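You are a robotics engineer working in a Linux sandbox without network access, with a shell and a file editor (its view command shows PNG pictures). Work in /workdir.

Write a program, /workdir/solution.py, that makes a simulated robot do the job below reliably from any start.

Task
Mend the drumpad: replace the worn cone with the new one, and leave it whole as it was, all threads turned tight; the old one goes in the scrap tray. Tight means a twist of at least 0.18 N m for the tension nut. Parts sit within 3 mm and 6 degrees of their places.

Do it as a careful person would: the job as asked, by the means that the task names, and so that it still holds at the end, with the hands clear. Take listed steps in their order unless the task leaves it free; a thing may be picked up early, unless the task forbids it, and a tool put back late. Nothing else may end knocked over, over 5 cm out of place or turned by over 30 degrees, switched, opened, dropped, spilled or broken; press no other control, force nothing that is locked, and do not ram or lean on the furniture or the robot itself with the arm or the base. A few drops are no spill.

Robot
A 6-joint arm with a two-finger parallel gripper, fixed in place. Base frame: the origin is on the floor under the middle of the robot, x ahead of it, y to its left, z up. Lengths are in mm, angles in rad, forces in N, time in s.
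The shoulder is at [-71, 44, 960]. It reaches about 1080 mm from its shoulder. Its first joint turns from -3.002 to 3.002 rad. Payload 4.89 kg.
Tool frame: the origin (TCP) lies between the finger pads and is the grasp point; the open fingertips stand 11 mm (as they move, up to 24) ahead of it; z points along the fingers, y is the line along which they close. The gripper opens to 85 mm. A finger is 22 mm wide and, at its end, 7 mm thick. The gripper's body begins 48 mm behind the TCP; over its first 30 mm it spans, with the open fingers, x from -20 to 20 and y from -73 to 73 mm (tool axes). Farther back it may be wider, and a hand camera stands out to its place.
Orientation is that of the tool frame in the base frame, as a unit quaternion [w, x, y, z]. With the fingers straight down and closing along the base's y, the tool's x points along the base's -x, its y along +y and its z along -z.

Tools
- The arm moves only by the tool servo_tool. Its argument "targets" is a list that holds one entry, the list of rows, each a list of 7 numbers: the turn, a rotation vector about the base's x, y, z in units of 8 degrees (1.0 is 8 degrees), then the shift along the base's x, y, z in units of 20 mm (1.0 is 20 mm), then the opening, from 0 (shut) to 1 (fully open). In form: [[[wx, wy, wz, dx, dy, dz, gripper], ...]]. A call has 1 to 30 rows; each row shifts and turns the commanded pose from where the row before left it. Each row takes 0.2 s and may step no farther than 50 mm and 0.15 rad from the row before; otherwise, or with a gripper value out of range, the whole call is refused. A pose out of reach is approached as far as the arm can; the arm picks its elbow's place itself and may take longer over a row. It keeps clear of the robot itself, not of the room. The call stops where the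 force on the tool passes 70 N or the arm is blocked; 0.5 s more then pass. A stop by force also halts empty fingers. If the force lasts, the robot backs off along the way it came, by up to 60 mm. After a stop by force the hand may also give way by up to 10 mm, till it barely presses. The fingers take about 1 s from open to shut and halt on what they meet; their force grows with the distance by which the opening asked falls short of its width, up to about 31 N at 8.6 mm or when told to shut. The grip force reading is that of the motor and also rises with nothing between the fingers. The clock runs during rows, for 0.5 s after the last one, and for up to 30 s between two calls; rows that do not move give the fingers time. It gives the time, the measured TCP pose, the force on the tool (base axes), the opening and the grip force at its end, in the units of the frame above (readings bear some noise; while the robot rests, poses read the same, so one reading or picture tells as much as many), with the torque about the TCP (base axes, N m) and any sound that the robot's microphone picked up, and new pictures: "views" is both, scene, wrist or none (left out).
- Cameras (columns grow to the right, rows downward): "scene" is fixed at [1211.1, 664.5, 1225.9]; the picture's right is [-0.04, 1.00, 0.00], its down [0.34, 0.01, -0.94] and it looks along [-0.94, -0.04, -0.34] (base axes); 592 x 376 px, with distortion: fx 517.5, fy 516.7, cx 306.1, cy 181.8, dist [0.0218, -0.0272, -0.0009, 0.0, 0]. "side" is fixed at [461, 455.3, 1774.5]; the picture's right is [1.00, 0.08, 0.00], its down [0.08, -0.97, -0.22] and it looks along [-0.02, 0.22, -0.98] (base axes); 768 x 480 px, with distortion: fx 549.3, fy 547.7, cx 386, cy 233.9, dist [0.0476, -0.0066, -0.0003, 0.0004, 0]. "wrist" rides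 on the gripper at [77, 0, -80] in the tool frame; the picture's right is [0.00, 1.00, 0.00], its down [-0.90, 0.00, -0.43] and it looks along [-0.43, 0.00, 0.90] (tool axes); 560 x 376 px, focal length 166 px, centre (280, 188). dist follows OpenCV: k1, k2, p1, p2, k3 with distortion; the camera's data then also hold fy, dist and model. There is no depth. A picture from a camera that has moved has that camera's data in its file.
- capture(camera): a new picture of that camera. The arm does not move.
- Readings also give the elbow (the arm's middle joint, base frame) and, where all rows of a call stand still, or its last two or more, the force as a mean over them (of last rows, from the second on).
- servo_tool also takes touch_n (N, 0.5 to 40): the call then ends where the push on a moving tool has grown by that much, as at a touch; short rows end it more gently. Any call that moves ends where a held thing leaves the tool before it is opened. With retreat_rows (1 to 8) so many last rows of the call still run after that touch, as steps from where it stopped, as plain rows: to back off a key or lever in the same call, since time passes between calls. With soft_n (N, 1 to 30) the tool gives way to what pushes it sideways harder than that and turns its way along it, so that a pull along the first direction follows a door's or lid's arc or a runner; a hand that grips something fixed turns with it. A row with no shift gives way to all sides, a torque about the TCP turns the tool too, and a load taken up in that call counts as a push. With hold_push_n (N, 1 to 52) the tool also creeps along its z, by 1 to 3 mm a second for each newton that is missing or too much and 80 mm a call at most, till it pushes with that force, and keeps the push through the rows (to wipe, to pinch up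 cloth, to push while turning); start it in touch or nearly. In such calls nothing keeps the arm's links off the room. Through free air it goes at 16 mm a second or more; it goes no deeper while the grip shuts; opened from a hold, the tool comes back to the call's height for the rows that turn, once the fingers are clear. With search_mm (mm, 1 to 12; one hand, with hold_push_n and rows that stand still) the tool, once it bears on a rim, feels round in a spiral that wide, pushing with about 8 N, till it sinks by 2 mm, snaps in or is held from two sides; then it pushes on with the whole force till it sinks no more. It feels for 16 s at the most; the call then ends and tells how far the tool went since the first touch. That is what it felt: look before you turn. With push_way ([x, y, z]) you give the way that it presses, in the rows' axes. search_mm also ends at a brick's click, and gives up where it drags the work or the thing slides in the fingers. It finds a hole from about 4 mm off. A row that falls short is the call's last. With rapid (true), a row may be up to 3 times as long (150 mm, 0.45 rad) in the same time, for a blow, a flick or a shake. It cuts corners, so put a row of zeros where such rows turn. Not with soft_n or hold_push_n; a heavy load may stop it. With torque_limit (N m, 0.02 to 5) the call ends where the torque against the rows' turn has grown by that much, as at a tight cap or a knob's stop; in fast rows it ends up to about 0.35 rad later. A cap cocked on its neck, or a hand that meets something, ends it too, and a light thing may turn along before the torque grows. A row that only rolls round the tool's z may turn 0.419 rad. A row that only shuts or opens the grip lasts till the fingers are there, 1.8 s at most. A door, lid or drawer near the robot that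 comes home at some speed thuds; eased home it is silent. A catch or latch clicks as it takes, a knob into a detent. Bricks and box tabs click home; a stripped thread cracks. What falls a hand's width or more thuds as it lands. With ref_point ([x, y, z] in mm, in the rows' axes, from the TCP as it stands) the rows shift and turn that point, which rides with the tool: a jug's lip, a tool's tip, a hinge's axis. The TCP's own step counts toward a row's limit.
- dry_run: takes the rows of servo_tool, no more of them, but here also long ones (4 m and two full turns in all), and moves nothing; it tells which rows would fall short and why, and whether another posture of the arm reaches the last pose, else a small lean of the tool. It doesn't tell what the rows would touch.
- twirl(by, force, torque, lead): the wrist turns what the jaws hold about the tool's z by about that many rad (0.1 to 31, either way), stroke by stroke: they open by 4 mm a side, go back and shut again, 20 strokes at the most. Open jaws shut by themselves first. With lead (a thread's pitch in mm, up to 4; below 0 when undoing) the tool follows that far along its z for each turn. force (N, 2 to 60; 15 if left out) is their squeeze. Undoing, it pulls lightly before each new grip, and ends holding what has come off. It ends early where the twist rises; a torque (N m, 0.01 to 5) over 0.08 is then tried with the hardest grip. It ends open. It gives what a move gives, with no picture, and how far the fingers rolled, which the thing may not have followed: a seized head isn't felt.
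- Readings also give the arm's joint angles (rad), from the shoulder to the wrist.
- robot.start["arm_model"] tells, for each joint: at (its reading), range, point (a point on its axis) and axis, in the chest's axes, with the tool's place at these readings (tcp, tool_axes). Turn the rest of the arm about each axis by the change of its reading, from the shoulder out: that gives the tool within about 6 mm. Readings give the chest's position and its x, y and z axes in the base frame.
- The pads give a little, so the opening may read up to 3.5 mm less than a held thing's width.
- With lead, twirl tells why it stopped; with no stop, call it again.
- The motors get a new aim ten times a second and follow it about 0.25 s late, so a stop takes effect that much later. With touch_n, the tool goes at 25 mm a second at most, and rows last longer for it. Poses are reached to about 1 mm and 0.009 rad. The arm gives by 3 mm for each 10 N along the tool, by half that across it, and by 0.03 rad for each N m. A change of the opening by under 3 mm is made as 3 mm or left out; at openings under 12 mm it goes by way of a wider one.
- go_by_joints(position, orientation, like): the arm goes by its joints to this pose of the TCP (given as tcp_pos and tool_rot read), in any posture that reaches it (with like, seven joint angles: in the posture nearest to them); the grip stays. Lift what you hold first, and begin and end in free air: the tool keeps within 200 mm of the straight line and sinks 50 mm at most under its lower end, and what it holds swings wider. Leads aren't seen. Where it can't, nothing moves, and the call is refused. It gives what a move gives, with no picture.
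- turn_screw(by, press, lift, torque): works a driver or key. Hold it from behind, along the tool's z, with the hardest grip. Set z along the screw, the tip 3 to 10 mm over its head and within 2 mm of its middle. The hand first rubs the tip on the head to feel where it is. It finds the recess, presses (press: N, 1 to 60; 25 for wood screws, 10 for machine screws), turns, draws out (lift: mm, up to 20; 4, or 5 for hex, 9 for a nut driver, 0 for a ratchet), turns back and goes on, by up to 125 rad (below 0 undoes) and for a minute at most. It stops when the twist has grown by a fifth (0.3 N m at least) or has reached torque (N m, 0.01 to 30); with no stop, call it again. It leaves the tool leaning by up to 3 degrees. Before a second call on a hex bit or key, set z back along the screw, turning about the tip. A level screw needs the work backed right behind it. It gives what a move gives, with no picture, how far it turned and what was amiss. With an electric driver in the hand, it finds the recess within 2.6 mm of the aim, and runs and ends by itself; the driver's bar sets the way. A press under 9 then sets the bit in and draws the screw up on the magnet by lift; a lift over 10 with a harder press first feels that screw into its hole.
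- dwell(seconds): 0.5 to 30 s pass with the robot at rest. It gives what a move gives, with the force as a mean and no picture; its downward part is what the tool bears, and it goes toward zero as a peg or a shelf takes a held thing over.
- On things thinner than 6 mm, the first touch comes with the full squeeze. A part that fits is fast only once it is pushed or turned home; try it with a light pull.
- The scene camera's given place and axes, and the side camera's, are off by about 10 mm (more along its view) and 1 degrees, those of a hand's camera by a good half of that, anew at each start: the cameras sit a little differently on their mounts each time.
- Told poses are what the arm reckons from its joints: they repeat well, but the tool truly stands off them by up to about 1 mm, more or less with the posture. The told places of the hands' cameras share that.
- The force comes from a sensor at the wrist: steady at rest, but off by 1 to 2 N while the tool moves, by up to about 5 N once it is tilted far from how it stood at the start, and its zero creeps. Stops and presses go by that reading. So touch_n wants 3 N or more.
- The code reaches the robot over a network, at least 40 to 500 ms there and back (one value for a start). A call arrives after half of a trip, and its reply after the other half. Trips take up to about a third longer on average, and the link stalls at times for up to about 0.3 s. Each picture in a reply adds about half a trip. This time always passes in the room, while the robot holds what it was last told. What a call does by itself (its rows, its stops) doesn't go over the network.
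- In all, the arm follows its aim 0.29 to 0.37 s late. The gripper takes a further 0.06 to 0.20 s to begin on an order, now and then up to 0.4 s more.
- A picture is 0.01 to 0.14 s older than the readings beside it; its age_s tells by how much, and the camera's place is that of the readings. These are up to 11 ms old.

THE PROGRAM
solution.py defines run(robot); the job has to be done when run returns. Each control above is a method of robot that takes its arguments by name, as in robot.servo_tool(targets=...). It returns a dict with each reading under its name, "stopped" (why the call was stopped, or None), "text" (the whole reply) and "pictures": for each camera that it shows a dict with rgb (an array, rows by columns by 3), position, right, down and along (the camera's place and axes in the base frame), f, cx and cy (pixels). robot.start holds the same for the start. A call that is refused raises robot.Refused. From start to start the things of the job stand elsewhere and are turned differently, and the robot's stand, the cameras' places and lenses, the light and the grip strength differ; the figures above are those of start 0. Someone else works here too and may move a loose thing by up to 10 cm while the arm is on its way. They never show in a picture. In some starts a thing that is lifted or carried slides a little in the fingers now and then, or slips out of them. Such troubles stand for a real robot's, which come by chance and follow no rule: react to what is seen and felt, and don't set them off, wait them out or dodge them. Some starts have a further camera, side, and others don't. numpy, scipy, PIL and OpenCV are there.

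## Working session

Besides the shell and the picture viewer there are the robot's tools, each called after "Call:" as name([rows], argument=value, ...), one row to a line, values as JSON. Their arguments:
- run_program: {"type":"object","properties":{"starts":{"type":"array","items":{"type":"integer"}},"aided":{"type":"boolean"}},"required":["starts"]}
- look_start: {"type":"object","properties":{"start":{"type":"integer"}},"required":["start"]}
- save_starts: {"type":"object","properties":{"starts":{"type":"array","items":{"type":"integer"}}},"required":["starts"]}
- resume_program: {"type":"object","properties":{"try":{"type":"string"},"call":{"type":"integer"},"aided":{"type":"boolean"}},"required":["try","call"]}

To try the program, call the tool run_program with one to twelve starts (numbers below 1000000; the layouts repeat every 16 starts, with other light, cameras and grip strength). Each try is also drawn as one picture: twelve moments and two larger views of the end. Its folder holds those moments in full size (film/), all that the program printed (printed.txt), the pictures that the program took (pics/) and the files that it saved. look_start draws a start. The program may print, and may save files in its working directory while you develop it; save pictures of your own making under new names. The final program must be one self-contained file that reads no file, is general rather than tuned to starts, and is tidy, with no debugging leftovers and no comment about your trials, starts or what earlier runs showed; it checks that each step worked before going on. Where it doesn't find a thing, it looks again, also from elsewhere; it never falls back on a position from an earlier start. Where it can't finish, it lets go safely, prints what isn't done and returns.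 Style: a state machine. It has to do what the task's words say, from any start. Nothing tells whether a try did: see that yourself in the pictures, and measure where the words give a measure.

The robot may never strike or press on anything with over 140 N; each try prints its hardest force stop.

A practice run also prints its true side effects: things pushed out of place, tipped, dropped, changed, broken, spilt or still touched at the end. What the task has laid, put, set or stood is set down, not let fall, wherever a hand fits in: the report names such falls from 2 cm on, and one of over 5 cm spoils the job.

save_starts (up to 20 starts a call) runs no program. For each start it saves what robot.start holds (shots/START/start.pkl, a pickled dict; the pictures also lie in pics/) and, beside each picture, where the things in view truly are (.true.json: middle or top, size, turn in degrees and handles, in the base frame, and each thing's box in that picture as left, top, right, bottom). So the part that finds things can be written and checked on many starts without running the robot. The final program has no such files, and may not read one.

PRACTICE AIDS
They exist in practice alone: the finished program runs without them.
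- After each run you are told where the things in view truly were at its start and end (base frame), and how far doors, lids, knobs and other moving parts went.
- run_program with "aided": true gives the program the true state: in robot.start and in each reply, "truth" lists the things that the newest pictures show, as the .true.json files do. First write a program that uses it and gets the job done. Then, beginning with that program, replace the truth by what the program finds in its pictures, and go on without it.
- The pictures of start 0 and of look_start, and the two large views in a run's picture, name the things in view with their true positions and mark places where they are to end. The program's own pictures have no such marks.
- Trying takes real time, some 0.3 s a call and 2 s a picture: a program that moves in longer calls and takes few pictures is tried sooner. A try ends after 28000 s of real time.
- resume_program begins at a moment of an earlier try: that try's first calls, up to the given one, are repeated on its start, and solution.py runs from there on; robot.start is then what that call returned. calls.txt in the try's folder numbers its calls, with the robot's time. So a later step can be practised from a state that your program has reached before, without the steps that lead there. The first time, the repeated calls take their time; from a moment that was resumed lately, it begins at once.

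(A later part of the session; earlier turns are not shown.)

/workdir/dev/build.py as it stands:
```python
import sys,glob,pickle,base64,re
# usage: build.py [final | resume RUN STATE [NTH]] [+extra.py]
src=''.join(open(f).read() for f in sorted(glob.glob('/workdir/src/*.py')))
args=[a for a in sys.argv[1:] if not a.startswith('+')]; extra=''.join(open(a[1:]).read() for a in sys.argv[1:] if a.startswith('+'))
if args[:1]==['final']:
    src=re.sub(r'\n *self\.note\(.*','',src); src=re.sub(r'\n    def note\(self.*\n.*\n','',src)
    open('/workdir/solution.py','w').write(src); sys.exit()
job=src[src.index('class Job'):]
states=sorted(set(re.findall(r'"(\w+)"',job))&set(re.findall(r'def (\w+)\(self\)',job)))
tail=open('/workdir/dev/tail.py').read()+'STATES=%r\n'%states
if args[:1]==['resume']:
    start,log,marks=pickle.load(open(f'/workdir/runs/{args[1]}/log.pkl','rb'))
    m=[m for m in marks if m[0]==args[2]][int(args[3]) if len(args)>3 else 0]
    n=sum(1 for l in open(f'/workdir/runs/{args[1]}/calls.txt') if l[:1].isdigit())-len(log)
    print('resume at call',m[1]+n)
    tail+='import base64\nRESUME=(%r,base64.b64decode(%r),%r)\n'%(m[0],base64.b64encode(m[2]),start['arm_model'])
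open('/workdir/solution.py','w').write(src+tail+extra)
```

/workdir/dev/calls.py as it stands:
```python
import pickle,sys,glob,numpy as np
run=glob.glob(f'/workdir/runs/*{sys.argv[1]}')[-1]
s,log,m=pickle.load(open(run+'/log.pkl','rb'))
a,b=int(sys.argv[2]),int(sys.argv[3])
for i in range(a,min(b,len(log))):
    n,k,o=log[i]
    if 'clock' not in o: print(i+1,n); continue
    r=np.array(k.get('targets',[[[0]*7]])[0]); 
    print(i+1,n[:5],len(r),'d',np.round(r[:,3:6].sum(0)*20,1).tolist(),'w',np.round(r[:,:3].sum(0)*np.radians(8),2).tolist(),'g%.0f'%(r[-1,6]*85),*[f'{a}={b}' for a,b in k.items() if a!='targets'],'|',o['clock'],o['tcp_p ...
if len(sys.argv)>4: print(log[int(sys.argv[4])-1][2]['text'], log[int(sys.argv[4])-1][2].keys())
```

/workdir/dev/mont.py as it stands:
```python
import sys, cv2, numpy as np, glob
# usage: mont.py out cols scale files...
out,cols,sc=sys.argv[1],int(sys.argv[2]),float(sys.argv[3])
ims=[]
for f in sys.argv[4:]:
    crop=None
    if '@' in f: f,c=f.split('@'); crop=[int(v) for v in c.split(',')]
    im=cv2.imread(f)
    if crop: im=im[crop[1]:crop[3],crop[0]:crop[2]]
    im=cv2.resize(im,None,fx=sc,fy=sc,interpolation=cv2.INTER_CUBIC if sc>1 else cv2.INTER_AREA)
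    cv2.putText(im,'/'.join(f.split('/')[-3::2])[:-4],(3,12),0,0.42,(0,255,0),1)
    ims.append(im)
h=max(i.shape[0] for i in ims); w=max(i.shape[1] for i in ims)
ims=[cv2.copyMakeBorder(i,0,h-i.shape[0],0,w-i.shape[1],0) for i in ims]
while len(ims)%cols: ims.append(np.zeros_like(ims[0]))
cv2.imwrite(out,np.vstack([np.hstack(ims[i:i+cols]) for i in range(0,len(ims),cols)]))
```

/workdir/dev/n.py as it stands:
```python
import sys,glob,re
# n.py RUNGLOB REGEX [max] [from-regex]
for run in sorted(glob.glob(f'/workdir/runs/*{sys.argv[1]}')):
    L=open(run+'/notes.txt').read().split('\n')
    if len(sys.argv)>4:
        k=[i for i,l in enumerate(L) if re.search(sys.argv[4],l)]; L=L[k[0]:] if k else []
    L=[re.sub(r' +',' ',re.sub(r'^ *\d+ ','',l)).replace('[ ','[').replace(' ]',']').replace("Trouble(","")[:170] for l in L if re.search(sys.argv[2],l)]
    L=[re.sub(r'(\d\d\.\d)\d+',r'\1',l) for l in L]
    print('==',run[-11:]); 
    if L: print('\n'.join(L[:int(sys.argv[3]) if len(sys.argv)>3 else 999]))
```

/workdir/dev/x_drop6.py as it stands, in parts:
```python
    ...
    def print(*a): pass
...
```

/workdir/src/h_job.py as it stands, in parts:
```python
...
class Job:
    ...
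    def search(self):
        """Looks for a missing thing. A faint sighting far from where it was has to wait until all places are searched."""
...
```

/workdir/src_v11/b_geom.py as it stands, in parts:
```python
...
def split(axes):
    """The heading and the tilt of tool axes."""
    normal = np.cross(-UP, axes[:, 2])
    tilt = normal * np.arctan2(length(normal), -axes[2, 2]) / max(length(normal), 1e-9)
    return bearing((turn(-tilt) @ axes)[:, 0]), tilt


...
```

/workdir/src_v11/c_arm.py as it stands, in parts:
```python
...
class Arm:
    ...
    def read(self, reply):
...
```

View /workdir/runs/046_start202/film.png

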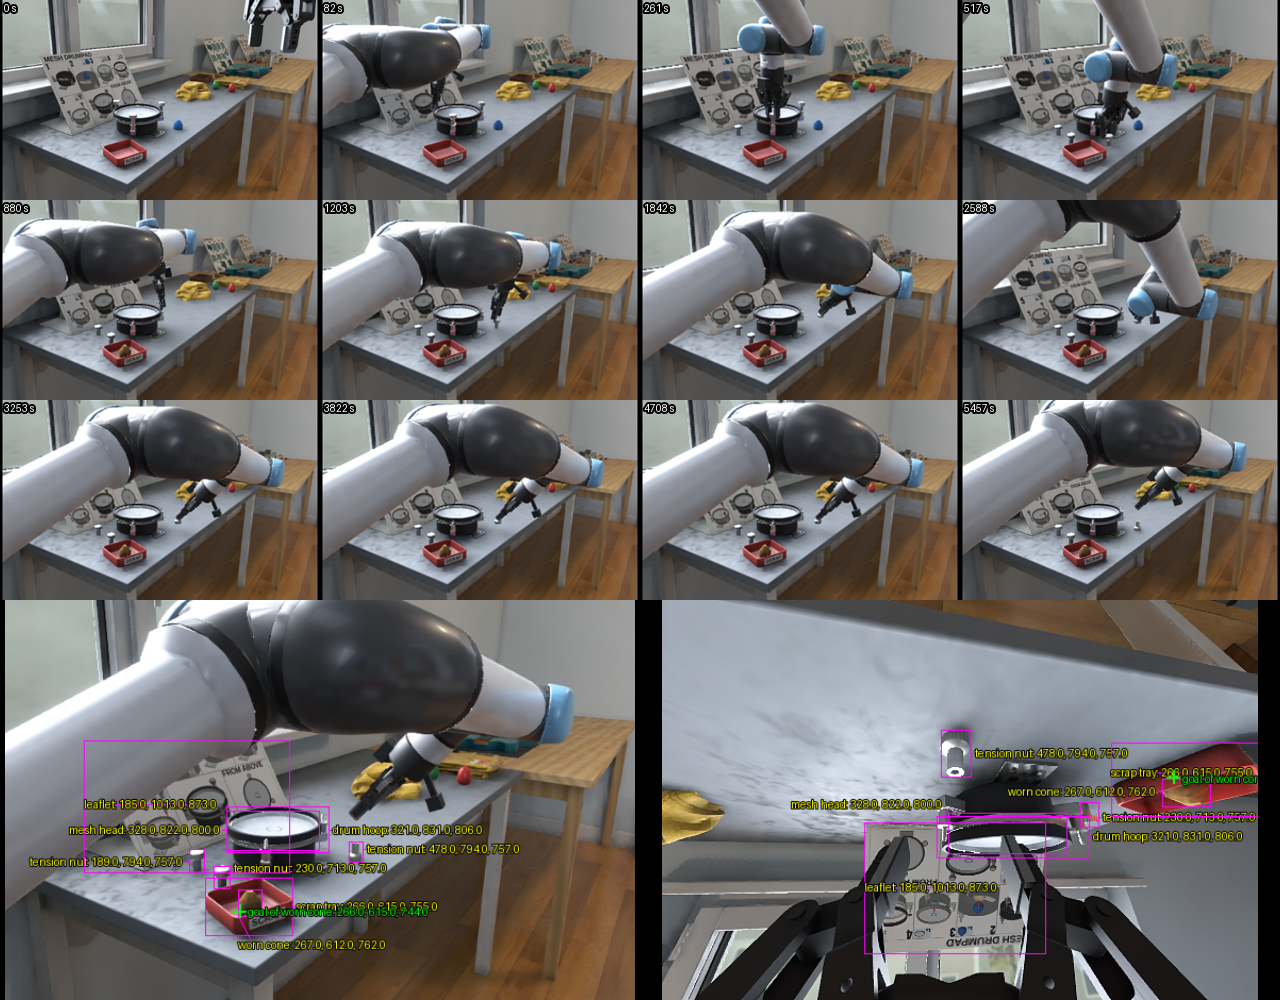

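```bash
cd /workdir && python - <<'EOF'
import glob,json,numpy as np
fs=sorted(glob.glob('runs/046_start202/pics/*_wrist.json'),key=lambda f:int(f.split('/')[-1].split('_')[0]))
CA=np.array([[0.0, 1.0, 0.0], [-0.903, 0.0, -0.43], [-0.43, 0.0, 0.903]]).T
for f in fs[:112]:
    c=json.load(open(f)); A=np.array([c['right'],c['down'],c['along']]).T@CA.T
    tcp=np.array(c['position'])-A@[77,0,-80]
    print(f.split('/')[-1].split('_')[0],np.round(tcp).astype(int).tolist(),'%.2f'%np.arctan2(-A[2,0],-A[2,2]),end=' | ')
EOF
echo; awk 'NR>=230 && NR<=420 {printf "%s:%s%s ", $1,$2,($4=="capture"?"C":"")}' runs/046_start202/calls.txt
```

```text
000 [474, 266, 1107] 0.00 | 005 [230, 501, 1107] 0.00 | 007 [308, 804, 1059] -0.00 | 010 [308, 803, 1059] 0.00 | 012 [408, 799, 944] -0.00 | 015 [335, 857, 899] -0.00 | 017 [243, 870, 945] 0.00 | 020 [300, 786, 915] 0.00 | 088 [189, 793, 805] 0.14 | 094 [189, 792, 823] 0.14 | 124 [229, 712, 807] 0.00 | 133 [228, 711, 823] 0.00 | 199 [349, 682, 804] 0.20 | 206 [349, 681, 837] 0.20 | 208 [302, 721, 979] -0.00 | 210 [303, 721, 979] 0.00 | 212 [481, 803, 801] -0.00 | 224 [470, 775, 979] 0.00 | 226 [470, 775, 979] 0.00 | 228 [479, 798, 889] 0.00 | 230 [480, 799, 889] -0.00 | 232 [479, 798, 889] 0.00 | 245 [468, 776, 979] -0.00 | 247 [468, 776, 980] 0.00 | 249 [504, 784, 889] 0.01 | 251 [504, 784, 889] -0.00 | 254 [504, 784, 889] 0.01 | 256 [317, 733, 979] 0.00 | 258 [316, 733, 979] -0.00 | 265 [458, 717, 794] 0.34 | 274 [459, 716, 812] 0.34 | 276 [271, 763, 847] 0.00 | 283 [271, 764, 859] 0.00 | 285 [272, 764, 865] 0.00 | 296 [509, 782, 889] -0.01 | 298 [329, 821, 821] -0.00 | 304 [267, 614, 836] -0.00 | 309 [267, 613, 831] -0.00 | 311 [458, 721, 801] -0.00 | 326 [507, 780, 796] 0.00 | 333 [506, 781, 807] -0.01 | 335 [505, 782, 813] -0.01 | 337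 [270, 765, 865] -0.01 | 345 [329, 822, 888] 0.00 | 347 [350, 682, 802] 0.20 | 370 [478, 811, 805] 0.19 | 378 [479, 811, 823] 0.19 | 380 [479, 811, 802] 0.20 | 407 [479, 812, 805] 0.20 | 415 [478, 812, 822] 0.20 | 417 [477, 812, 802] 0.20 | 453 [479, 812, 805] 0.20 | 458 [479, 812, 823] 0.20 | 460 [478, 811, 802] 0.20 | 489 [479, 813, 804] 0.20 | 496 [479, 812, 823] 0.20 | 498 [478, 812, 802] 0.20 | 537 [479, 811, 805] 0.21 | 542 [479, 812, 822] 0.21 | 544 [478, 811, 802] 0.20 | 569 [479, 812, 806] 0.20 | 578 [479, 812, 823] 0.20 | 580 [479, 811, 802] 0.20 | 602 [479, 812, 806] 0.20 | 610 [479, 812, 823] 0.19 | 612 [478, 812, 802] 0.20 | 636 [480, 811, 805] 0.20 | 644 [479, 811, 822] 0.20 | 646 [478, 811, 802] 0.20 | 681 [479, 812, 806] 0.20 | 687 [479, 813, 822] 0.19 | 689 [478, 812, 802] 0.20 | 718 [479, 812, 805] 0.20 | 726 [479, 811, 822] 0.20 | 728 [479, 811, 802] 0.20 | 755 [479, 812, 805] 0.20 | 760 [479, 812, 822] 0.20 | 762 [478, 813, 802] 0.19 | 789 [479, 813, 804] 0.20 | 796 [479, 812, 823] 0.19 | 798 [478, 811, 802] 0.20 | 807 [461, 779, 979] 0.00 | 809 [461, 779, 979] 0.00 | 811 [452, 811, 890] 0.00 | 813 [452, 811, 889] -0.00 | 815 [452, 811, 890] 0.00 | 824 [506, 848, 805] 0.70 | 832 [507, 849, 822] 0.70 | 834 [508, 848, 802] 0.70 | 842 [516, 838, 804] 0.70 | 847 [516, 839, 821] 0.70 | 849 [516, 840, 803] 0.70 | 860 [526, 830, 805] 0.69 | 865 [525, 830, 822] 0.69 | 867 [526, 829, 802] 0.70 | 878 [527, 819, 805] 0.70 | 889 [484, 767, 979] -0.00 | 891 [484, 767, 979] 0.00 | 893 [238, 638, 889] -0.00 | 895 [238, 638, 889] -0.00 | 897 [238, 638, 889] 0.00 | 899 [490, 792, 889] 0.00 | 901 [490, 792, 889] -0.01 | 903 [489, 792, 890] 0.00 | 912 [507, 806, 805] 0.70 | 920 [506, 807, 822] 0.70 | 922 [508, 806, 802] 0.70 | 929 [500, 797, 805] 0.70 | 934 [500, 797, 822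] 0.70 | 936 [501, 798, 802] 0.70 | 944 [491, 787, 805] 0.69 | 950 [490, 787, 821] 0.69 | 
230:641.5C 231:646.3 232:646.4C 233:647.4 234:648.3 235:649.2 236:650.7 237:656.4 238:659.6 239:659.7C 240:660.9 241:661.0C 242:665.4 243:666.3 244:667.2 245:668.0 246:668.9 247:674.1 248:675.4 249:676.5 250:677.8 251:677.9C 252:682.4 253:682.5C 254:684.6 255:685.5 256:687.0 257:688.7 258:693.3 259:693.4C 260:694.5 261:701.3 262:702.8 263:704.2 264:704.3C 265:709.0 266:709.1C 267:711.5 268:713.0 269:714.6 270:717.8 271:718.8 272:722.9 273:724.2 274:725.5 275:726.9 276:727.8 277:731.1 278:732.0 279:737.3 280:737.4C 281:738.4 282:739.3 283:741.0 284:746.6 285:750.0 286:750.0C 287:751.5 288:751.6C 289:755.4 290:755.5C 291:756.8 292:759.2 293:764.8 294:768.2 295:769.9 296:771.0 297:773.1 298:773.2C 299:778.3 300:778.4C 301:780.4 302:781.9 303:783.4 304:786.9 305:787.8 306:788.7 307:791.1 308:796.0 309:798.9 310:802.3 311:803.2 312:810.2 313:811.8 314:812.6 315:817.7 316:823.7 317:828.9 318:830.8 319:832.4 320:835.1 321:835.2C 322:836.3 323:837.3 324:838.2 325:839.1 326:843.3 327:844.6 328:845.9 329:846.0C 330:847.5 331:847.6C 332:848.5 333:849.4 334:850.3 335:851.2 336:853.1 337:854.0 338:855.5 339:857.0 340:859.5 341:860.4 342:861.3 343:862.2 344:863.1 345:866.8 346:869.7 347:873.5 348:878.6 349:880.5 350:881.4 351:886.5 352:892.4 353:897.7 354:899.6 355:901.3 356:904.0 357:904.1C 358:905.2 359:906.1 360:907.0 361:907.9 362:912.2 363:913.5 364:914.8 365:914.9C 366:916.4 367:916.5C 368:917.5 369:919.4 370:920.8 371:922.3 372:924.9 373:925.8 374:926.7 375:927.6 376:931.1 377:934.0 378:937.8 379:938.7 380:939.6 381:945.5 382:951.7 383:952.6 384:959.8 385:961.9 386:962.8 387:963.7 388:964.6 389:965.5 390:970.4 391:976.3 392:977.2 393:978.1 394:983.2 395:988.8 396:989.7 397:994.9 398:996.8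 399:998.3 400:1001.0 401:1001.1C 402:1002.3 403:1006.1 404:1007.4 405:1008.7 406:1008.8C 407:1010.2 408:1010.4C 409:1011.3 410:1012.2 411:1014.1 412:1015.6 413:1017.1 414:1019.6 415:1020.5 416:1021.4 417:1022.3 418:1023.2 419:1025.7 420:1030.5 
```

```bash
cd /workdir && python dev/mont.py v/m.png 3 1.6 runs/046_start202/pics/{199,206,347,370,378,380,415,417,798}_wrist.png@150,170,410,340
```

```text
(no output)
```

View /workdir/v/m.png

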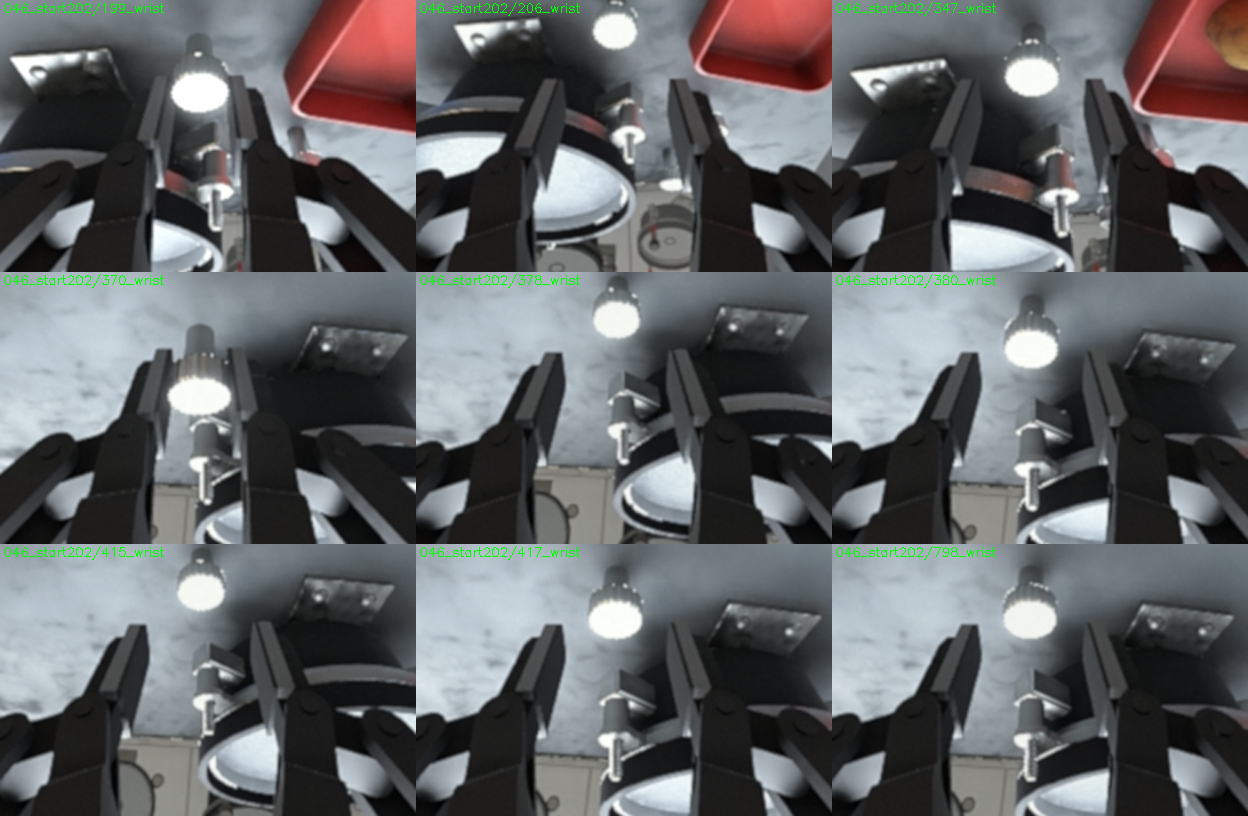

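```bash
cd /workdir && cat dev/tail.py | head -60; cat > dev/x_bind.py <<'EOF'

def HOOK(job):
    f=job.drive_nut; n=[0]
    def g():
        s=f()
        if s=='choose':
            n[0]+=1
            if n[0]>=2: return None
        return s
    job.drive_nut=g
EOF
python dev/build.py +dev/x_bind.py
```

```text
# ---- development only
import pickle, traceback, io, sys as _sys
np.set_printoptions(suppress=True, precision=3, linewidth=220)
class Recorder:
    def __init__(s, robot): s._r=robot; s.Refused=robot.Refused; s.start=robot.start; s.log=[]
    def __getattr__(s, name):
        f=getattr(s._r,name)
        def call(**k):
            o=f(**k)
            s.log.append((name,k,{a:(b if a!='pictures' else {c:{e:g for e,g in d.items() if e!='rgb'} for c,d in b.items()}) for a,b in o.items()}))
            return o
        return call
def _plain(o):
    if isinstance(o,(Thing,Bench)): return ('@obj',type(o).__name__,_plain(o.__dict__))
    if isinstance(o,dict): return {k:_plain(v) for k,v in o.items()}
    if isinstance(o,list): return [_plain(v) for v in o]
    return o
def _fancy(o):
    if isinstance(o,tuple) and len(o)==3 and isinstance(o[0],str) and o[0]=='@obj':
        c=globals()[o[1]]; x=c.__new__(c); x.__dict__.update(_fancy(o[2])); return x
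    if isinstance(o,dict): return {k:_fancy(v) for k,v in o.items()}
    if isinstance(o,list): return [_fancy(v) for v in o]
    return o
def snapshot(job):
    d={k:v for k,v in job.__dict__.items() if k not in ('robot','arm','first_view','first_looks') and not callable(v)}
    return pickle.dumps((_plain(d),None,{k:v for k,v in job.arm.__dict__.items() if k not in('robot','reply')}))
def restore(job,blob):
    d,b,a=pickle.loads(blob); job.__dict__.update(_fancy(d)); job.arm.__dict__.update(a)
RESUME=None
def HOOK(job): pass
def run(robot):
    rec=Recorder(robot); marks=[]; lines=[]
    if RESUME and 'arm_model' not in rec.start: rec.start=dict(rec.start,arm_model=RESUME[2])
    job=Job(rec)
    def note(*what):
        lines.append('%4.0f #%d '%(job.arm.reply['clock'],len(rec.log))+' '.join(str(np.round(w,3)) if not isinstance(w,(str,bool,np.bool_,type(None))) else str(w) for w in what))
    job.note=note
    if RESUME: restore(job,RESUME[1])
    HOOK(job)
    for name in STATES:
        def wrapped(name=name,f=getattr(job,name)):
            if name!='choose': marks.append((name,len(rec.log),snapshot(job))); note('>',name,job.errands[0][0] if job.errands else '')
            try: return f()
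            except Trouble as e: note('!!',name,repr(e)); raise
            except Exception as e: note('!!!',name,traceback.format_exc()); raise
        setattr(job,name,wrapped)
    try:
        job.work(*RESUME[:1]) if RESUME else job.work()
    finally:
        pickle.dump((dict(rec.start,pictures={}),rec.log,marks),open('log.pkl','wb')); open('notes.txt','w').write('\n'.join(lines)+'\n')
def print(*a,**k):
    if "hard to get" in str(a[0]): return
    if not str(a[0]).startswith('Trouble'): _sys.stdout.write(' '.join(map(str,a))[:90]+'\n')
```

Call:
run_program(starts=[202,203,211], aided=true)

```text
start 202: the program ran to its end; ended at 874 s after 337 calls; force stops 0; side effects: pad nut3 is still touched; picture: runs/047_start202/film.png
truly, at the start (base frame, mm): new cone middle [483.0, 805.0, 758.0], turned 89.0 degrees; mesh head middle [330.0, 823.0, 800.0], turned 45.0 degrees; drum hoop middle [322.0, 831.0, 806.0], turned 45.0 degrees; tension nut middle [259.0, 894.0, 817.0], turned 45.0 degrees; tension nut middle [304.0, 726.0, 817.0], turned 45.0 degrees; tension nut middle [426.0, 849.0, 817.0], turned 45.0 degrees; scrap tray top [266.0, 615.0, 744.0], turned 26.0 degrees
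truly, at the end (base frame, mm): new cone middle [329.0, 823.0, 779.0], turned -87.0 degrees; mesh head middle [329.0, 822.0, 800.0], turned 45.0 degrees; drum hoop middle [322.0, 831.0, 806.0], turned 45.0 degrees; tension nut middle [189.0, 793.0, 757.0], turned 78.0 degrees; tension nut middle [229.0, 713.0, 757.0], turned 172.0 degrees; tension nut middle [426.0, 849.0, 823.0], turned 88.0 degrees; worn cone middle [268.0, 613.0, 762.0], turned 34.0 degrees; scrap tray top [266.0, 615.0, 744.0], turned 26.0 degrees; leaflet middle [185.0, 1013.0, 873.0], turned 44.0 degrees; scrap tray middle [266.0, 615.0, 755.0], turned 26.0 degrees
The third nut binds before its seat and comes off again.
The third nut binds before its seat and comes off again.

start 203: the program ran to its end; ended at 834 s after 360 calls; force stops 0; side effects: none; picture: runs/047_start203/film.png
truly, at the start (base frame, mm): new cone middle [183.0, 721.0, 758.0], turned -37.0 degrees; mesh head middle [294.0, 717.0, 800.0], turned 45.0 degrees; drum hoop middle [286.0, 725.0, 806.0], turned 45.0 degrees; tension nut middle [223.0, 788.0, 817.0], turned 45.0 degrees; tension nut middle [268.0, 620.0, 817.0], turned 45.0 degrees; tension nut middle [391.0, 743.0, 817.0], turned 45.0 degrees; scrap tray top [182.0, 571.0, 744.0], turned -146.0 degrees; scrap tray middle [182.0, 571.0, 755.0], turned -146.0 degrees
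truly, at the end (base frame, mm): new cone middle [294.0, 718.0, 779.0], turned 3.0 degrees; mesh head middle [293.0, 716.0, 800.0], turned 44.0 degrees; drum hoop middle [286.0, 725.0, 806.0], turned 45.0 degrees; tension nut middle [223.0, 788.0, 817.0], turned -22.0 degrees; tension nut middle [268.0, 620.0, 817.0], turned -161.0 degrees; tension nut middle [391.0, 743.0, 817.0], turned -167.0 degrees; worn cone middle [186.0, 569.0, 762.0], turned 14.0 degrees; scrap tray top [182.0, 571.0, 744.0], turned -146.0 degrees; scrap tray middle [182.0, 571.0, 755.0], turned -146.0 degrees; leaflet middle [58.0, 836.0, 873.0], turned 46.0 degrees
The drumpad is mended.

start 211: the program ran to its end; ended at 871 s after 333 calls; force stops 0; side effects: none; picture: runs/047_start211/film.png
truly, at the start (base frame, mm): new cone middle [182.0, 789.0, 758.0], turned 122.0 degrees; mesh head middle [365.0, 788.0, 800.0], turned 45.0 degrees; drum hoop middle [357.0, 796.0, 806.0], turned 45.0 degrees; tension nut middle [294.0, 858.0, 817.0], turned 45.0 degrees; tension nut middle [339.0, 691.0, 817.0], turned 45.0 degrees; tension nut middle [461.0, 814.0, 817.0], turned 45.0 degrees; scrap tray top [276.0, 625.0, 744.0], turned 171.0 degrees; scrap tray middle [276.0, 625.0, 755.0], turned 171.0 degrees
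truly, at the end (base frame, mm): new cone middle [365.0, 788.0, 779.0], turned 117.0 degrees; mesh head middle [364.0, 787.0, 800.0], turned 45.0 degrees; drum hoop middle [357.0, 796.0, 806.0], turned 45.0 degrees; tension nut middle [294.0, 858.0, 817.0], turned -21.0 degrees; tension nut middle [339.0, 691.0, 817.0], turned -145.0 degrees; tension nut middle [461.0, 814.0, 817.0], turned -128.0 degrees; worn cone middle [280.0, 626.0, 762.0], turned 120.0 degrees; scrap tray top [276.0, 625.0, 744.0], turned 171.0 degrees; scrap tray middle [276.0, 625.0, 755.0], turned 171.0 degrees; leaflet middle [137.0, 952.0, 873.0], turned 48.0 degrees
The drumpad is mended.
```

```bash
cd /workdir && python dev/n.py '047_start202' 'drum|bench|stroke|down|searched|seated|start_nut|undo|let go|swivel' 60 | cut -c1-200; python - <<'EOF'
import re,subprocess
L=open('/workdir/runs/047_start202/notes.txt').read().split('\n')
k=[int(re.search(r'#(\d+)',l).group(1)) for l in L if '> start_nut' in l]
print(subprocess.run(f'python dev/calls.py 047_start202 {k[0]} {k[0]+15} | cut -c1-230; echo; python dev/calls.py 047_start202 {k[1]} {k[1]+15} | cut -c1-230',shell=True,capture_output=True,text=True).stdout)
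EOF
```

```text
== 47_start202
#0 > find_drum first nut
#4 > measure_drum first nut
#16 drum [2.797 -1.332 4.14 0.014 0.006 0.01 329.0 822.2 740.4 0.263] 1.0 1.745
#20 bench 739.9 138.0 -0.01 296.0 200.0 378.0
#20 > undo_nut first nut
#20 stroke first nut 0.14 -1.568 1.282
#77 down first nut True [0.399 -0.23 0.3] 25.3
#80 > undo_nut second nut
#80 stroke second nut 0.0 -2.85 2.85
#108 down second nut True [0.284 0.39 -0.2] 25.6
#111 > undo_nut third nut
#111 stroke third nut 0.2 -1.425 1.14
#162 down third nut True [0.375 -0.053 -0.4] 24.9
#165 > take_stock bench
#196 down new cone True [-0.184 -0.493 0.1] 26.8
#217 down stack True [-0.453 0.892 -0.221] 9.7
#221 let go [0.068 0.296 -0.67] [-0.003 -0.001 0.] 1.23
#235 down worn cone True [-0.228 -0.074 -0.6] 27.2
#253 down new cone True [-0.234 0.018 3.002] 26.4
#274 swivelled [0.461 0.52 12.0] None [0.4 -0.9 -1.3] [0.01 0.11 -0.02]
#275 down stack True [0.061 0.22 -0.528] 9.7
#279 let go [0.743 -0.922 -0.179] [-0.001 -0.004 -0.007] 1.274
#284 > start_nut third nut
#288 down third nut True [0.639 0.478 0.1] 25.6
#298 seated 4.596 0.04
#298 > undo_nut third nut
#298 stroke third nut 0.2 -1.425 1.14
#315 down third nut True [0.375 0.247 -0.3] 25.6
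#327 > start_nut third nut
#333 down third nut True [0.626 0.738 0.299] 25.3
#337 seated 5.451 0.03
285 servo 14 d [66.8, 175.6, 64.9] w [-0.0, 0.0, 0.28] g0 | 735.7 [425.5, 848.1, 868.0] F [-0.4, 0.7, -0.1] T -0.03 w 25.6 35.8 q6 -1.48  
286 servo 1 d [0.1, -0.0, -8.0] w [-0.0, -0.0, -0.0] g0 | 736.6 [425.5, 848.2, 860.7] F [0.3, 0.2, -0.4] T -0.05 w 25.6 36.0 q6 -1.48  
287 servo 1 d [0.1, -0.1, -0.2] w [-0.0, -0.0, -0.0] g0 | 737.5 [425.6, 848.2, 859.9] F [-0.2, -0.1, -0.4] T -0.06 w 25.6 35.9 q6 -1.48  
288 servo 18 d [0.0, 0.0, -20.9] w [0.0, 0.0, 0.0] g0 touch_n=3.5 | 741.1 [426.5, 848.5, 844.2] F [0.9, 0.6, 0.9] T -0.04 w 25.6 35.9 q6 -1.48 stopped in row 15: the force on the tool changed by as much  
289 servo 11 d [0.0, 0.0, -1.0] w [0.0, 0.0, -1.3] g0 torque_limit=0.1 | 744.0 [426.2, 848.4, 844.0] F [2.4, -0.5, 1.7] T -0.02 w 25.6 35.6 q6 -0.12  
290 servo 10 d [0.0, 0.0, 0.7] w [0.0, 0.0, 1.3] g40 | 747.3 [426.0, 848.2, 843.7] F [-0.6, -0.2, -0.2] T -0.06 w 40.5 0.0 q6 -1.48  
291 servo 21 d [0.0, 0.0, -1.2] w [0.0, 0.0, -2.62] g0 torque_limit=0.1 | 754.8 [426.5, 848.5, 843.6] F [6.7, 6.8, 0.3] T 0.02 w 25.3 35.9 q6 1.24  
292 servo 20 d [0.0, 0.0, 1.3] w [0.0, 0.0, 2.66] g40 | 760.7 [426.2, 848.0, 845.5] F [0.6, 0.2, 0.3] T -0.03 w 40.1 0.1 q6 -1.52  
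293 servo 1 d [-0.6, -0.0, -1.4] w [-0.0, 0.0, -0.05] g40 | 761.6 [425.0, 848.2, 844.0] F [0.1, -0.7, -0.7] T -0.06 w 40.1 0.0 q6 -1.48  
294 servo 1 d [0.2, 0.0, -0.0] w [0.0, -0.0, -0.0] g40 | 762.5 [425.1, 848.2, 844.3] F [0.2, -0.7, 0.2] T -0.07 w 40.1 0.2 q6 -1.48  
295 servo 1 d [0.2, 0.0, -0.2] w [0.0, 0.0, -0.0] g40 | 763.3 [425.3, 848.2, 844.2] F [0.5, -0.6, 0.4] T -0.07 w 40.1 0.0 q6 -1.48  
296 servo 21 d [0.0, 0.0, -1.2] w [0.0, 0.0, -2.62] g0 torque_limit=0.1 | 769.6 [426.8, 848.7, 844.0] F [6.1, 7.6, 3.5] T 0.03 w 25.3 35.9 q6 1.24  
297 servo 20 d [0.0, 0.0, 1.1] w [0.0, 0.0, 2.66] g40 | 775.1 [425.5, 848.2, 845.3] F [0.3, 0.3, 0.0] T -0.06 w 40.1 0.0 q6 -1.52  
298 servo 21 d [0.0, 0.0, -1.2] w [0.0, 0.0, -2.66] g0 torque_limit=0.1 | 780.7 [426.3, 848.5, 844.9] F [1.8, 1.3, 2.0] T -0.04 w 24.9 35.4 q6 0.51 stopped in row 17: the torque grew by the amount asked; the  
299 servo 6 d [0.0, 0.0, -1.0] w [0.0, 0.0, -0.63] g40 | 783.1 [426.8, 848.6, 843.1] F [0.4, -0.2, 0.2] T 0.0 w 40.1 0.0 q6 1.17  

328 servo 10 d [-53.6, 35.6, 65.3] w [-0.0, 0.0, -0.1] g0 | 851.9 [425.5, 847.7, 868.8] F [0.7, 0.2, 0.0] T -0.03 w 25.3 35.8 q6 -1.48  
329 servo 1 d [0.0, 0.2, -8.2] w [-0.0, 0.0, -0.0] g0 | 852.9 [425.9, 847.9, 859.7] F [0.3, -0.2, 0.2] T -0.04 w 25.3 35.6 q6 -1.47  
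330 servo 1 d [-0.1, 0.1, 0.2] w [0.0, -0.0, 0.0] g0 | 853.8 [425.9, 847.9, 859.9] F [-0.4, 0.2, 0.2] T -0.04 w 25.3 36.0 q6 -1.47  
331 servo 1 d [-0.1, 0.1, 0.1] w [-0.0, 0.0, 0.0] g0 | 854.7 [425.9, 847.9, 859.8] F [0.2, 0.0, 0.4] T -0.04 w 25.3 35.8 q6 -1.47  
332 servo 1 d [-0.1, 0.1, 0.2] w [-0.0, 0.0, 0.0] g0 | 855.6 [426.1, 848.9, 860.8] F [-0.3, -0.1, -1.0] T -0.06 w 25.3 35.8 q6 -1.47  
333 servo 18 d [0.0, 0.0, -21.2] w [0.0, 0.0, 0.0] g0 touch_n=3.5 | 859.2 [426.2, 849.0, 844.5] F [0.8, -0.2, 0.2] T -0.07 w 25.3 35.1 q6 -1.47 stopped in row 15: the force on the tool changed by as much  
334 servo 11 d [0.0, 0.0, -1.0] w [0.0, 0.0, -1.3] g0 torque_limit=0.1 | 862.9 [426.5, 849.1, 844.3] F [4.7, 2.5, 0.6] T -0.02 w 25.3 36.3 q6 -0.13  
335 servo 10 d [0.0, 0.0, 0.4] w [0.0, 0.0, 1.29] g40 | 866.5 [424.9, 848.5, 843.6] F [0.4, -0.3, -0.1] T -0.05 w 40.1 0.0 q6 -1.47  
336 servo 1 d [0.6, -0.6, 0.1] w [-0.0, -0.0, 0.01] g40 | 867.3 [426.0, 848.1, 843.7] F [-0.3, -0.2, 0.3] T -0.06 w 40.1 0.1 q6 -1.48  
337 servo 21 d [0.0, 0.0, -1.2] w [0.0, 0.0, -2.62] g0 torque_limit=0.1 | 873.8 [426.4, 848.5, 843.5] F [0.8, 0.5, 1.6] T -0.03 w 25.6 35.7 q6 0.63 stopped in row 19: the torque grew by the amount asked; the  
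```

```bash
cd /workdir && cat dev/plan.py | head -50; cat dev/lib.py | head -40; grep -l "binds" runs/*/printed.txt
```

```text
exec(open('/workdir/dev/load.py').read())
import sys
FOOT={0:170,1:163,2:156,3:184,4:175,5:168,6:149,7:135,8:161,9:168,10:138,11:157,12:165,13:129,14:150,15:177}
class R: pass
def make(i):
    s=pickle.load(open(f'/workdir/shots/{i}/start.pkl','rb')); T=start_truth(i)+start_truth(i+16)+start_truth(i+32); c,yaw=true_drum(T)
    for f in glob.glob(f'/workdir/runs/*_start{i}/views.pkl'):
        for v in pickle.load(open(f,'rb')): T+=v[4]
    r=R(); r.start=s; j=Job(r); b=j.bench=Bench.__new__(Bench); j.note=lambda *a:None
    b.centre,b.table,b.back,b.foot,b.slant,b.left,b.front,b.right=c,740.,yaw+np.pi/2,FOOT[i],0.,295,200,378
    b.leaflet_middle=-20.; b.build()
    for t in (b.seat,b.in_cup(Cone('worn cone','ochre')),*(b.on_stud(n,0.) for n in NUTS)): b.put(t)
    t=[t for t in T if t['name']=='scrap tray'][0]; b.put(Tray('tray',b.point(np.array((t.get('centre') or t['top'])[:2])),np.radians(t['yaw'])))
    b.put(Cone('new cone','blue').resting(b.point(np.array([t for t in T if t['name']=='new cone'][0]['centre'][:2]))))
    return j
def put_hand(j,p,ax):
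    a=j.arm; a.place=a.aim=np.array(p); a.axes=a.aim_axes=ax; a.wrist=a.wrist_for(p,ax)
def fake(j):
    j.tops=[]
    def follow(poses):
        j.tops.append(max(p[2] for p,a in poses)-740)
        for p,ax in poses:
            if j.arm.reach_left(p,ax)<1 or abs(j.arm.wrist_for(p,ax))>3: print('   !! bad pose',j.arm.reach_left(p,ax),j.arm.wrist_for(p,ax)); break
        put_hand(j,*poses[-1])
    j.arm.follow=follow; j.arm.holds=lambda:True
def take(j,name,lean=None):
    m,p,ax,_,_,pc=max(j.grips(j.bench.things[name],lean),key=lambda g:g[0]); j.arm.opening=j.arm.width=pc.OPENING
    j.travel(p+UP*30,ax); put_hand(j,p,ax); j.hold(pc); put_hand(j,p+UP*14,ax); j.arm.width=26; j.arm.opening=0
    return f'[{m:.0f} {lean_of(ax):.2f}]'
def drop(j,load,rest=None,above=28):
    j.carry(load,above); p,ax=j.hand_for(load); put_hand(j,p+UP*45,ax); j.held=None; j.bench.put(rest or load); return f'^{j.tops[-1]:.0f}'
def draw(j,label_,hands=()):
    b=j.bench
    im=np.full((330,470,3),255,np.uint8); px=lambda p:tuple(np.round(((np.asarray(p)[:2]-b.centre)@b.frame*(1,-1)+(310,200))*0.72).astype(int))
    cv2.rectangle(im,(11,int((200-b.foot)*.72)),(500,288),(0,0,0))
    for n,P in b.posts.items():
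        for q in P: cv2.circle(im,px(q),int(q[2]*.72),{'tr':(255,0,0),'ne':(0,0,255)}.get(n[:2],(90,90,90)),1)
    for (p,ax),o in hands:
        for q in p+hand_points(o)@ax.T:
            if q[2]<p[2]+100: cv2.circle(im,px(q),1,(0,160,0),-1)
    return label(im,label_)
def to_parked(j):
    b=j.bench; L=lambda p:np.round((p[:2]-b.centre)@b.frame); out=''
    for n in NUTS:
        st=j.stroke(n); p,ax=j.turning_pose(n,st[0],st[1]); put_hand(j,p,ax); j.hold(b.on_stud(n,6.)); put_hand(j,p+UP*16,ax); j.arm.width=26; j.arm.opening=0
        load,rest=j.spot_aside(); out+=f' {np.array(st)} {L(load.middle)}'+drop(j,load); j.done()
    j.done()
    while j.make_room()=='choose':
        n=j.errands[0][0]; out+=' CLEAR '+n+take(j,n); load,rest=j.spot_aside(); out+=f'{L(load.middle)}'+drop(j,load); j.done()
    p,ax=j.hand_for(b.seat,j.pinch_for(b.seat)); put_hand(j,p,ax); j.hold(b.seat); put_hand(j,p+UP*42,ax); j.arm.width=10
import numpy as np, cv2, pickle
from scipy.spatial.transform import Rotation as Rot
np.set_printoptions(suppress=True,precision=3,linewidth=200)
def quat_R(q): return Rot.from_quat([q[1],q[2],q[3],q[0]]).as_matrix()
def Rz(a): return Rot.from_rotvec([0,0,a]).as_matrix()
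def down(psi, lean=0.0, lean_dir=0.0):
    R=Rz(psi)@np.diag([1.,-1,-1])
    ax=np.array([np.sin(lean_dir),-np.cos(lean_dir),0])
    return Rot.from_rotvec(ax*lean).as_matrix()@R
class Arm:
    def __init__(s,robot):
        s.r=robot; s.take(robot.start); s.g=min(1,s.last['width']/85); s.sync()
    def sync(s): s.p=s.mp.copy(); s.R=s.mR.copy()
    def take(s,o):
        s.last=o; s.mp=np.array(o['tcp_pos'],float); s.mR=quat_R(o['tool_rot']); s.q=o['joint angles']; s.F=np.array(o['wrist_force']); s.T=np.array(o['wrist_torque']); return o
    def show(s,tag):
        o=s.last
        print(tag,'t',o['clock'],'p',o['tcp_pos'],'e',np.round(s.mp-s.p,1),np.round(1000*Rot.from_matrix(s.mR@s.R.T).as_rotvec()),'F',o['wrist_force'],'T',o['wrist_torque'],'w',o['width'],o['finger_force'],'q6',o['joint angles'][-1],(o['stopped'] or '')[:70], o.get('sound',''))
    def rows(s,p=None,R=None,g=None,step=30,astep=0.14,still=0,n=None):
        p=s.p if p is None else np.array(p,float); R=s.R if R is None else R
        if g is not None: s.g=g
        d=p-s.p; w=Rot.from_matrix(R@s.R.T).as_rotvec()
        n=n or max(1,int(np.ceil(max(np.linalg.norm(d)/step,np.linalg.norm(w)/astep))))
        return [list(w/n/np.radians(8))+list(d/n/20)+[s.g]]*n+[[0]*6+[s.g]]*still
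    def send(s,rows,**k):
        rows=[[float(v) for v in r] for r in rows]
        while len(rows)>30:
            o=s.send(rows[:30],**{a:b for a,b in k.items() if a!='views'}); rows=rows[30:]
            if o['stopped']: return o
        o=s.take(s.r.servo_tool(targets=[rows],**k))
        for r in rows:
            s.p=s.p+np.array(r[3:6])*20; s.R=Rot.from_rotvec(np.array(r[:3])*np.radians(8)).as_matrix()@s.R
        if o['stopped']:
            d=np.array(rows[0][3:6]); w=np.array(rows[0][:3])
            if np.linalg.norm(w)>0.01:
                w=w/np.linalg.norm(w); s.R=Rot.from_rotvec(w*(w@Rot.from_matrix(s.mR@s.R.T).as_rotvec())).as_matrix()@s.R
            if np.linalg.norm(d)>0:
                d=d/np.linalg.norm(d); s.p=s.p+d*(d@(s.mp-s.p))
        if np.linalg.norm(s.mp-s.p)>8: print('RESYNC',s.mp-s.p,o['text'][-300:]); s.sync()
        return o
runs/029_start172/printed.txt
runs/032_start190/printed.txt
runs/046_start202/printed.txt
runs/047_start202/printed.txt
```

```bash
cd /workdir && python - <<'EOF'
import glob,json,numpy as np
fs=sorted(glob.glob('runs/046_start202/pics/*_wrist.json'),key=lambda f:int(f.split('/')[-1].split('_')[0]))
CA=np.array([[0.0, 1.0, 0.0], [-0.903, 0.0, -0.43], [-0.43, 0.0, 0.903]]).T
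for f in fs[112:170]:
    c=json.load(open(f)); A=np.array([c['right'],c['down'],c['along']]).T@CA.T
    tcp=np.array(c['position'])-A@[77,0,-80]
    print(f.split('/')[-1].split('_')[0],np.round(tcp).astype(int).tolist(),'%.2f'%np.arctan2(-A[2,0],-A[2,2]),end=' | ')
EOF
python dev/mont.py v/m.png 3 0.75 runs/046_start202/pics/{813,824,832,834,842,847}_wrist.png
```

```text
952 [490, 787, 802] 0.70 | 957 [480, 777, 805] 0.70 | 963 [480, 777, 822] 0.70 | 965 [481, 777, 802] 0.70 | 972 [480, 777, 805] 0.70 | 977 [480, 777, 822] 0.70 | 979 [480, 777, 803] 0.70 | 984 [481, 778, 805] 0.70 | 992 [480, 777, 822] 0.70 | 994 [480, 778, 802] 0.70 | 999 [481, 777, 805] 0.70 | 1007 [481, 777, 822] 0.70 | 1009 [481, 776, 802] 0.70 | 1015 [480, 778, 805] 0.70 | 1023 [480, 777, 821] 0.70 | 1025 [481, 778, 802] 0.70 | 1031 [480, 777, 806] 0.70 | 1037 [480, 777, 822] 0.70 | 1039 [481, 778, 802] 0.70 | 1045 [480, 776, 806] 0.69 | 1050 [480, 777, 822] 0.69 | 1052 [480, 778, 802] 0.70 | 1058 [480, 777, 805] 0.70 | 1066 [481, 777, 822] 0.70 | 1068 [481, 777, 802] 0.70 | 1078 [480, 778, 805] 0.69 | 1083 [479, 777, 822] 0.69 | 1085 [481, 778, 802] 0.69 | 1095 [480, 777, 805] 0.69 | 1100 [480, 777, 821] 0.70 | 1102 [480, 777, 803] 0.70 | 1112 [480, 777, 805] 0.70 | 1118 [480, 777, 822] 0.70 | 1120 [479, 777, 802] 0.70 | 1133 [480, 776, 804] 0.70 | 1138 [480, 776, 821] 0.70 | 1140 [481, 776, 803] 0.70 | 1146 [480, 776, 805] 0.71 | 1152 [480, 777, 822] 0.70 | 1154 [481, 777, 802] 0.71 | 1163 [470, 776, 979] -0.00 | 1165 [470, 776, 980] 0.01 | 1167 [476, 785, 889] 0.00 | 1169 [476, 786, 889] 0.00 | 1171 [475, 786, 889] 0.00 | 1178 [491, 783, 804] 0.70 | 1183 [491, 783, 822] 0.70 | 1185 [491, 782, 802] 0.70 | 1191 [491, 783, 805] 0.69 | 1196 [491, 783, 822] 0.69 | 1198 [490, 782, 802] 0.70 | 1204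 [491, 783, 805] 0.70 | 1212 [491, 783, 822] 0.70 | 1214 [491, 783, 802] 0.70 | 1222 [491, 783, 805] 0.70 | 1230 [490, 783, 823] 0.70 | 1232 [490, 782, 803] 0.70 | 1240 [491, 783, 805] 0.70 | 
```

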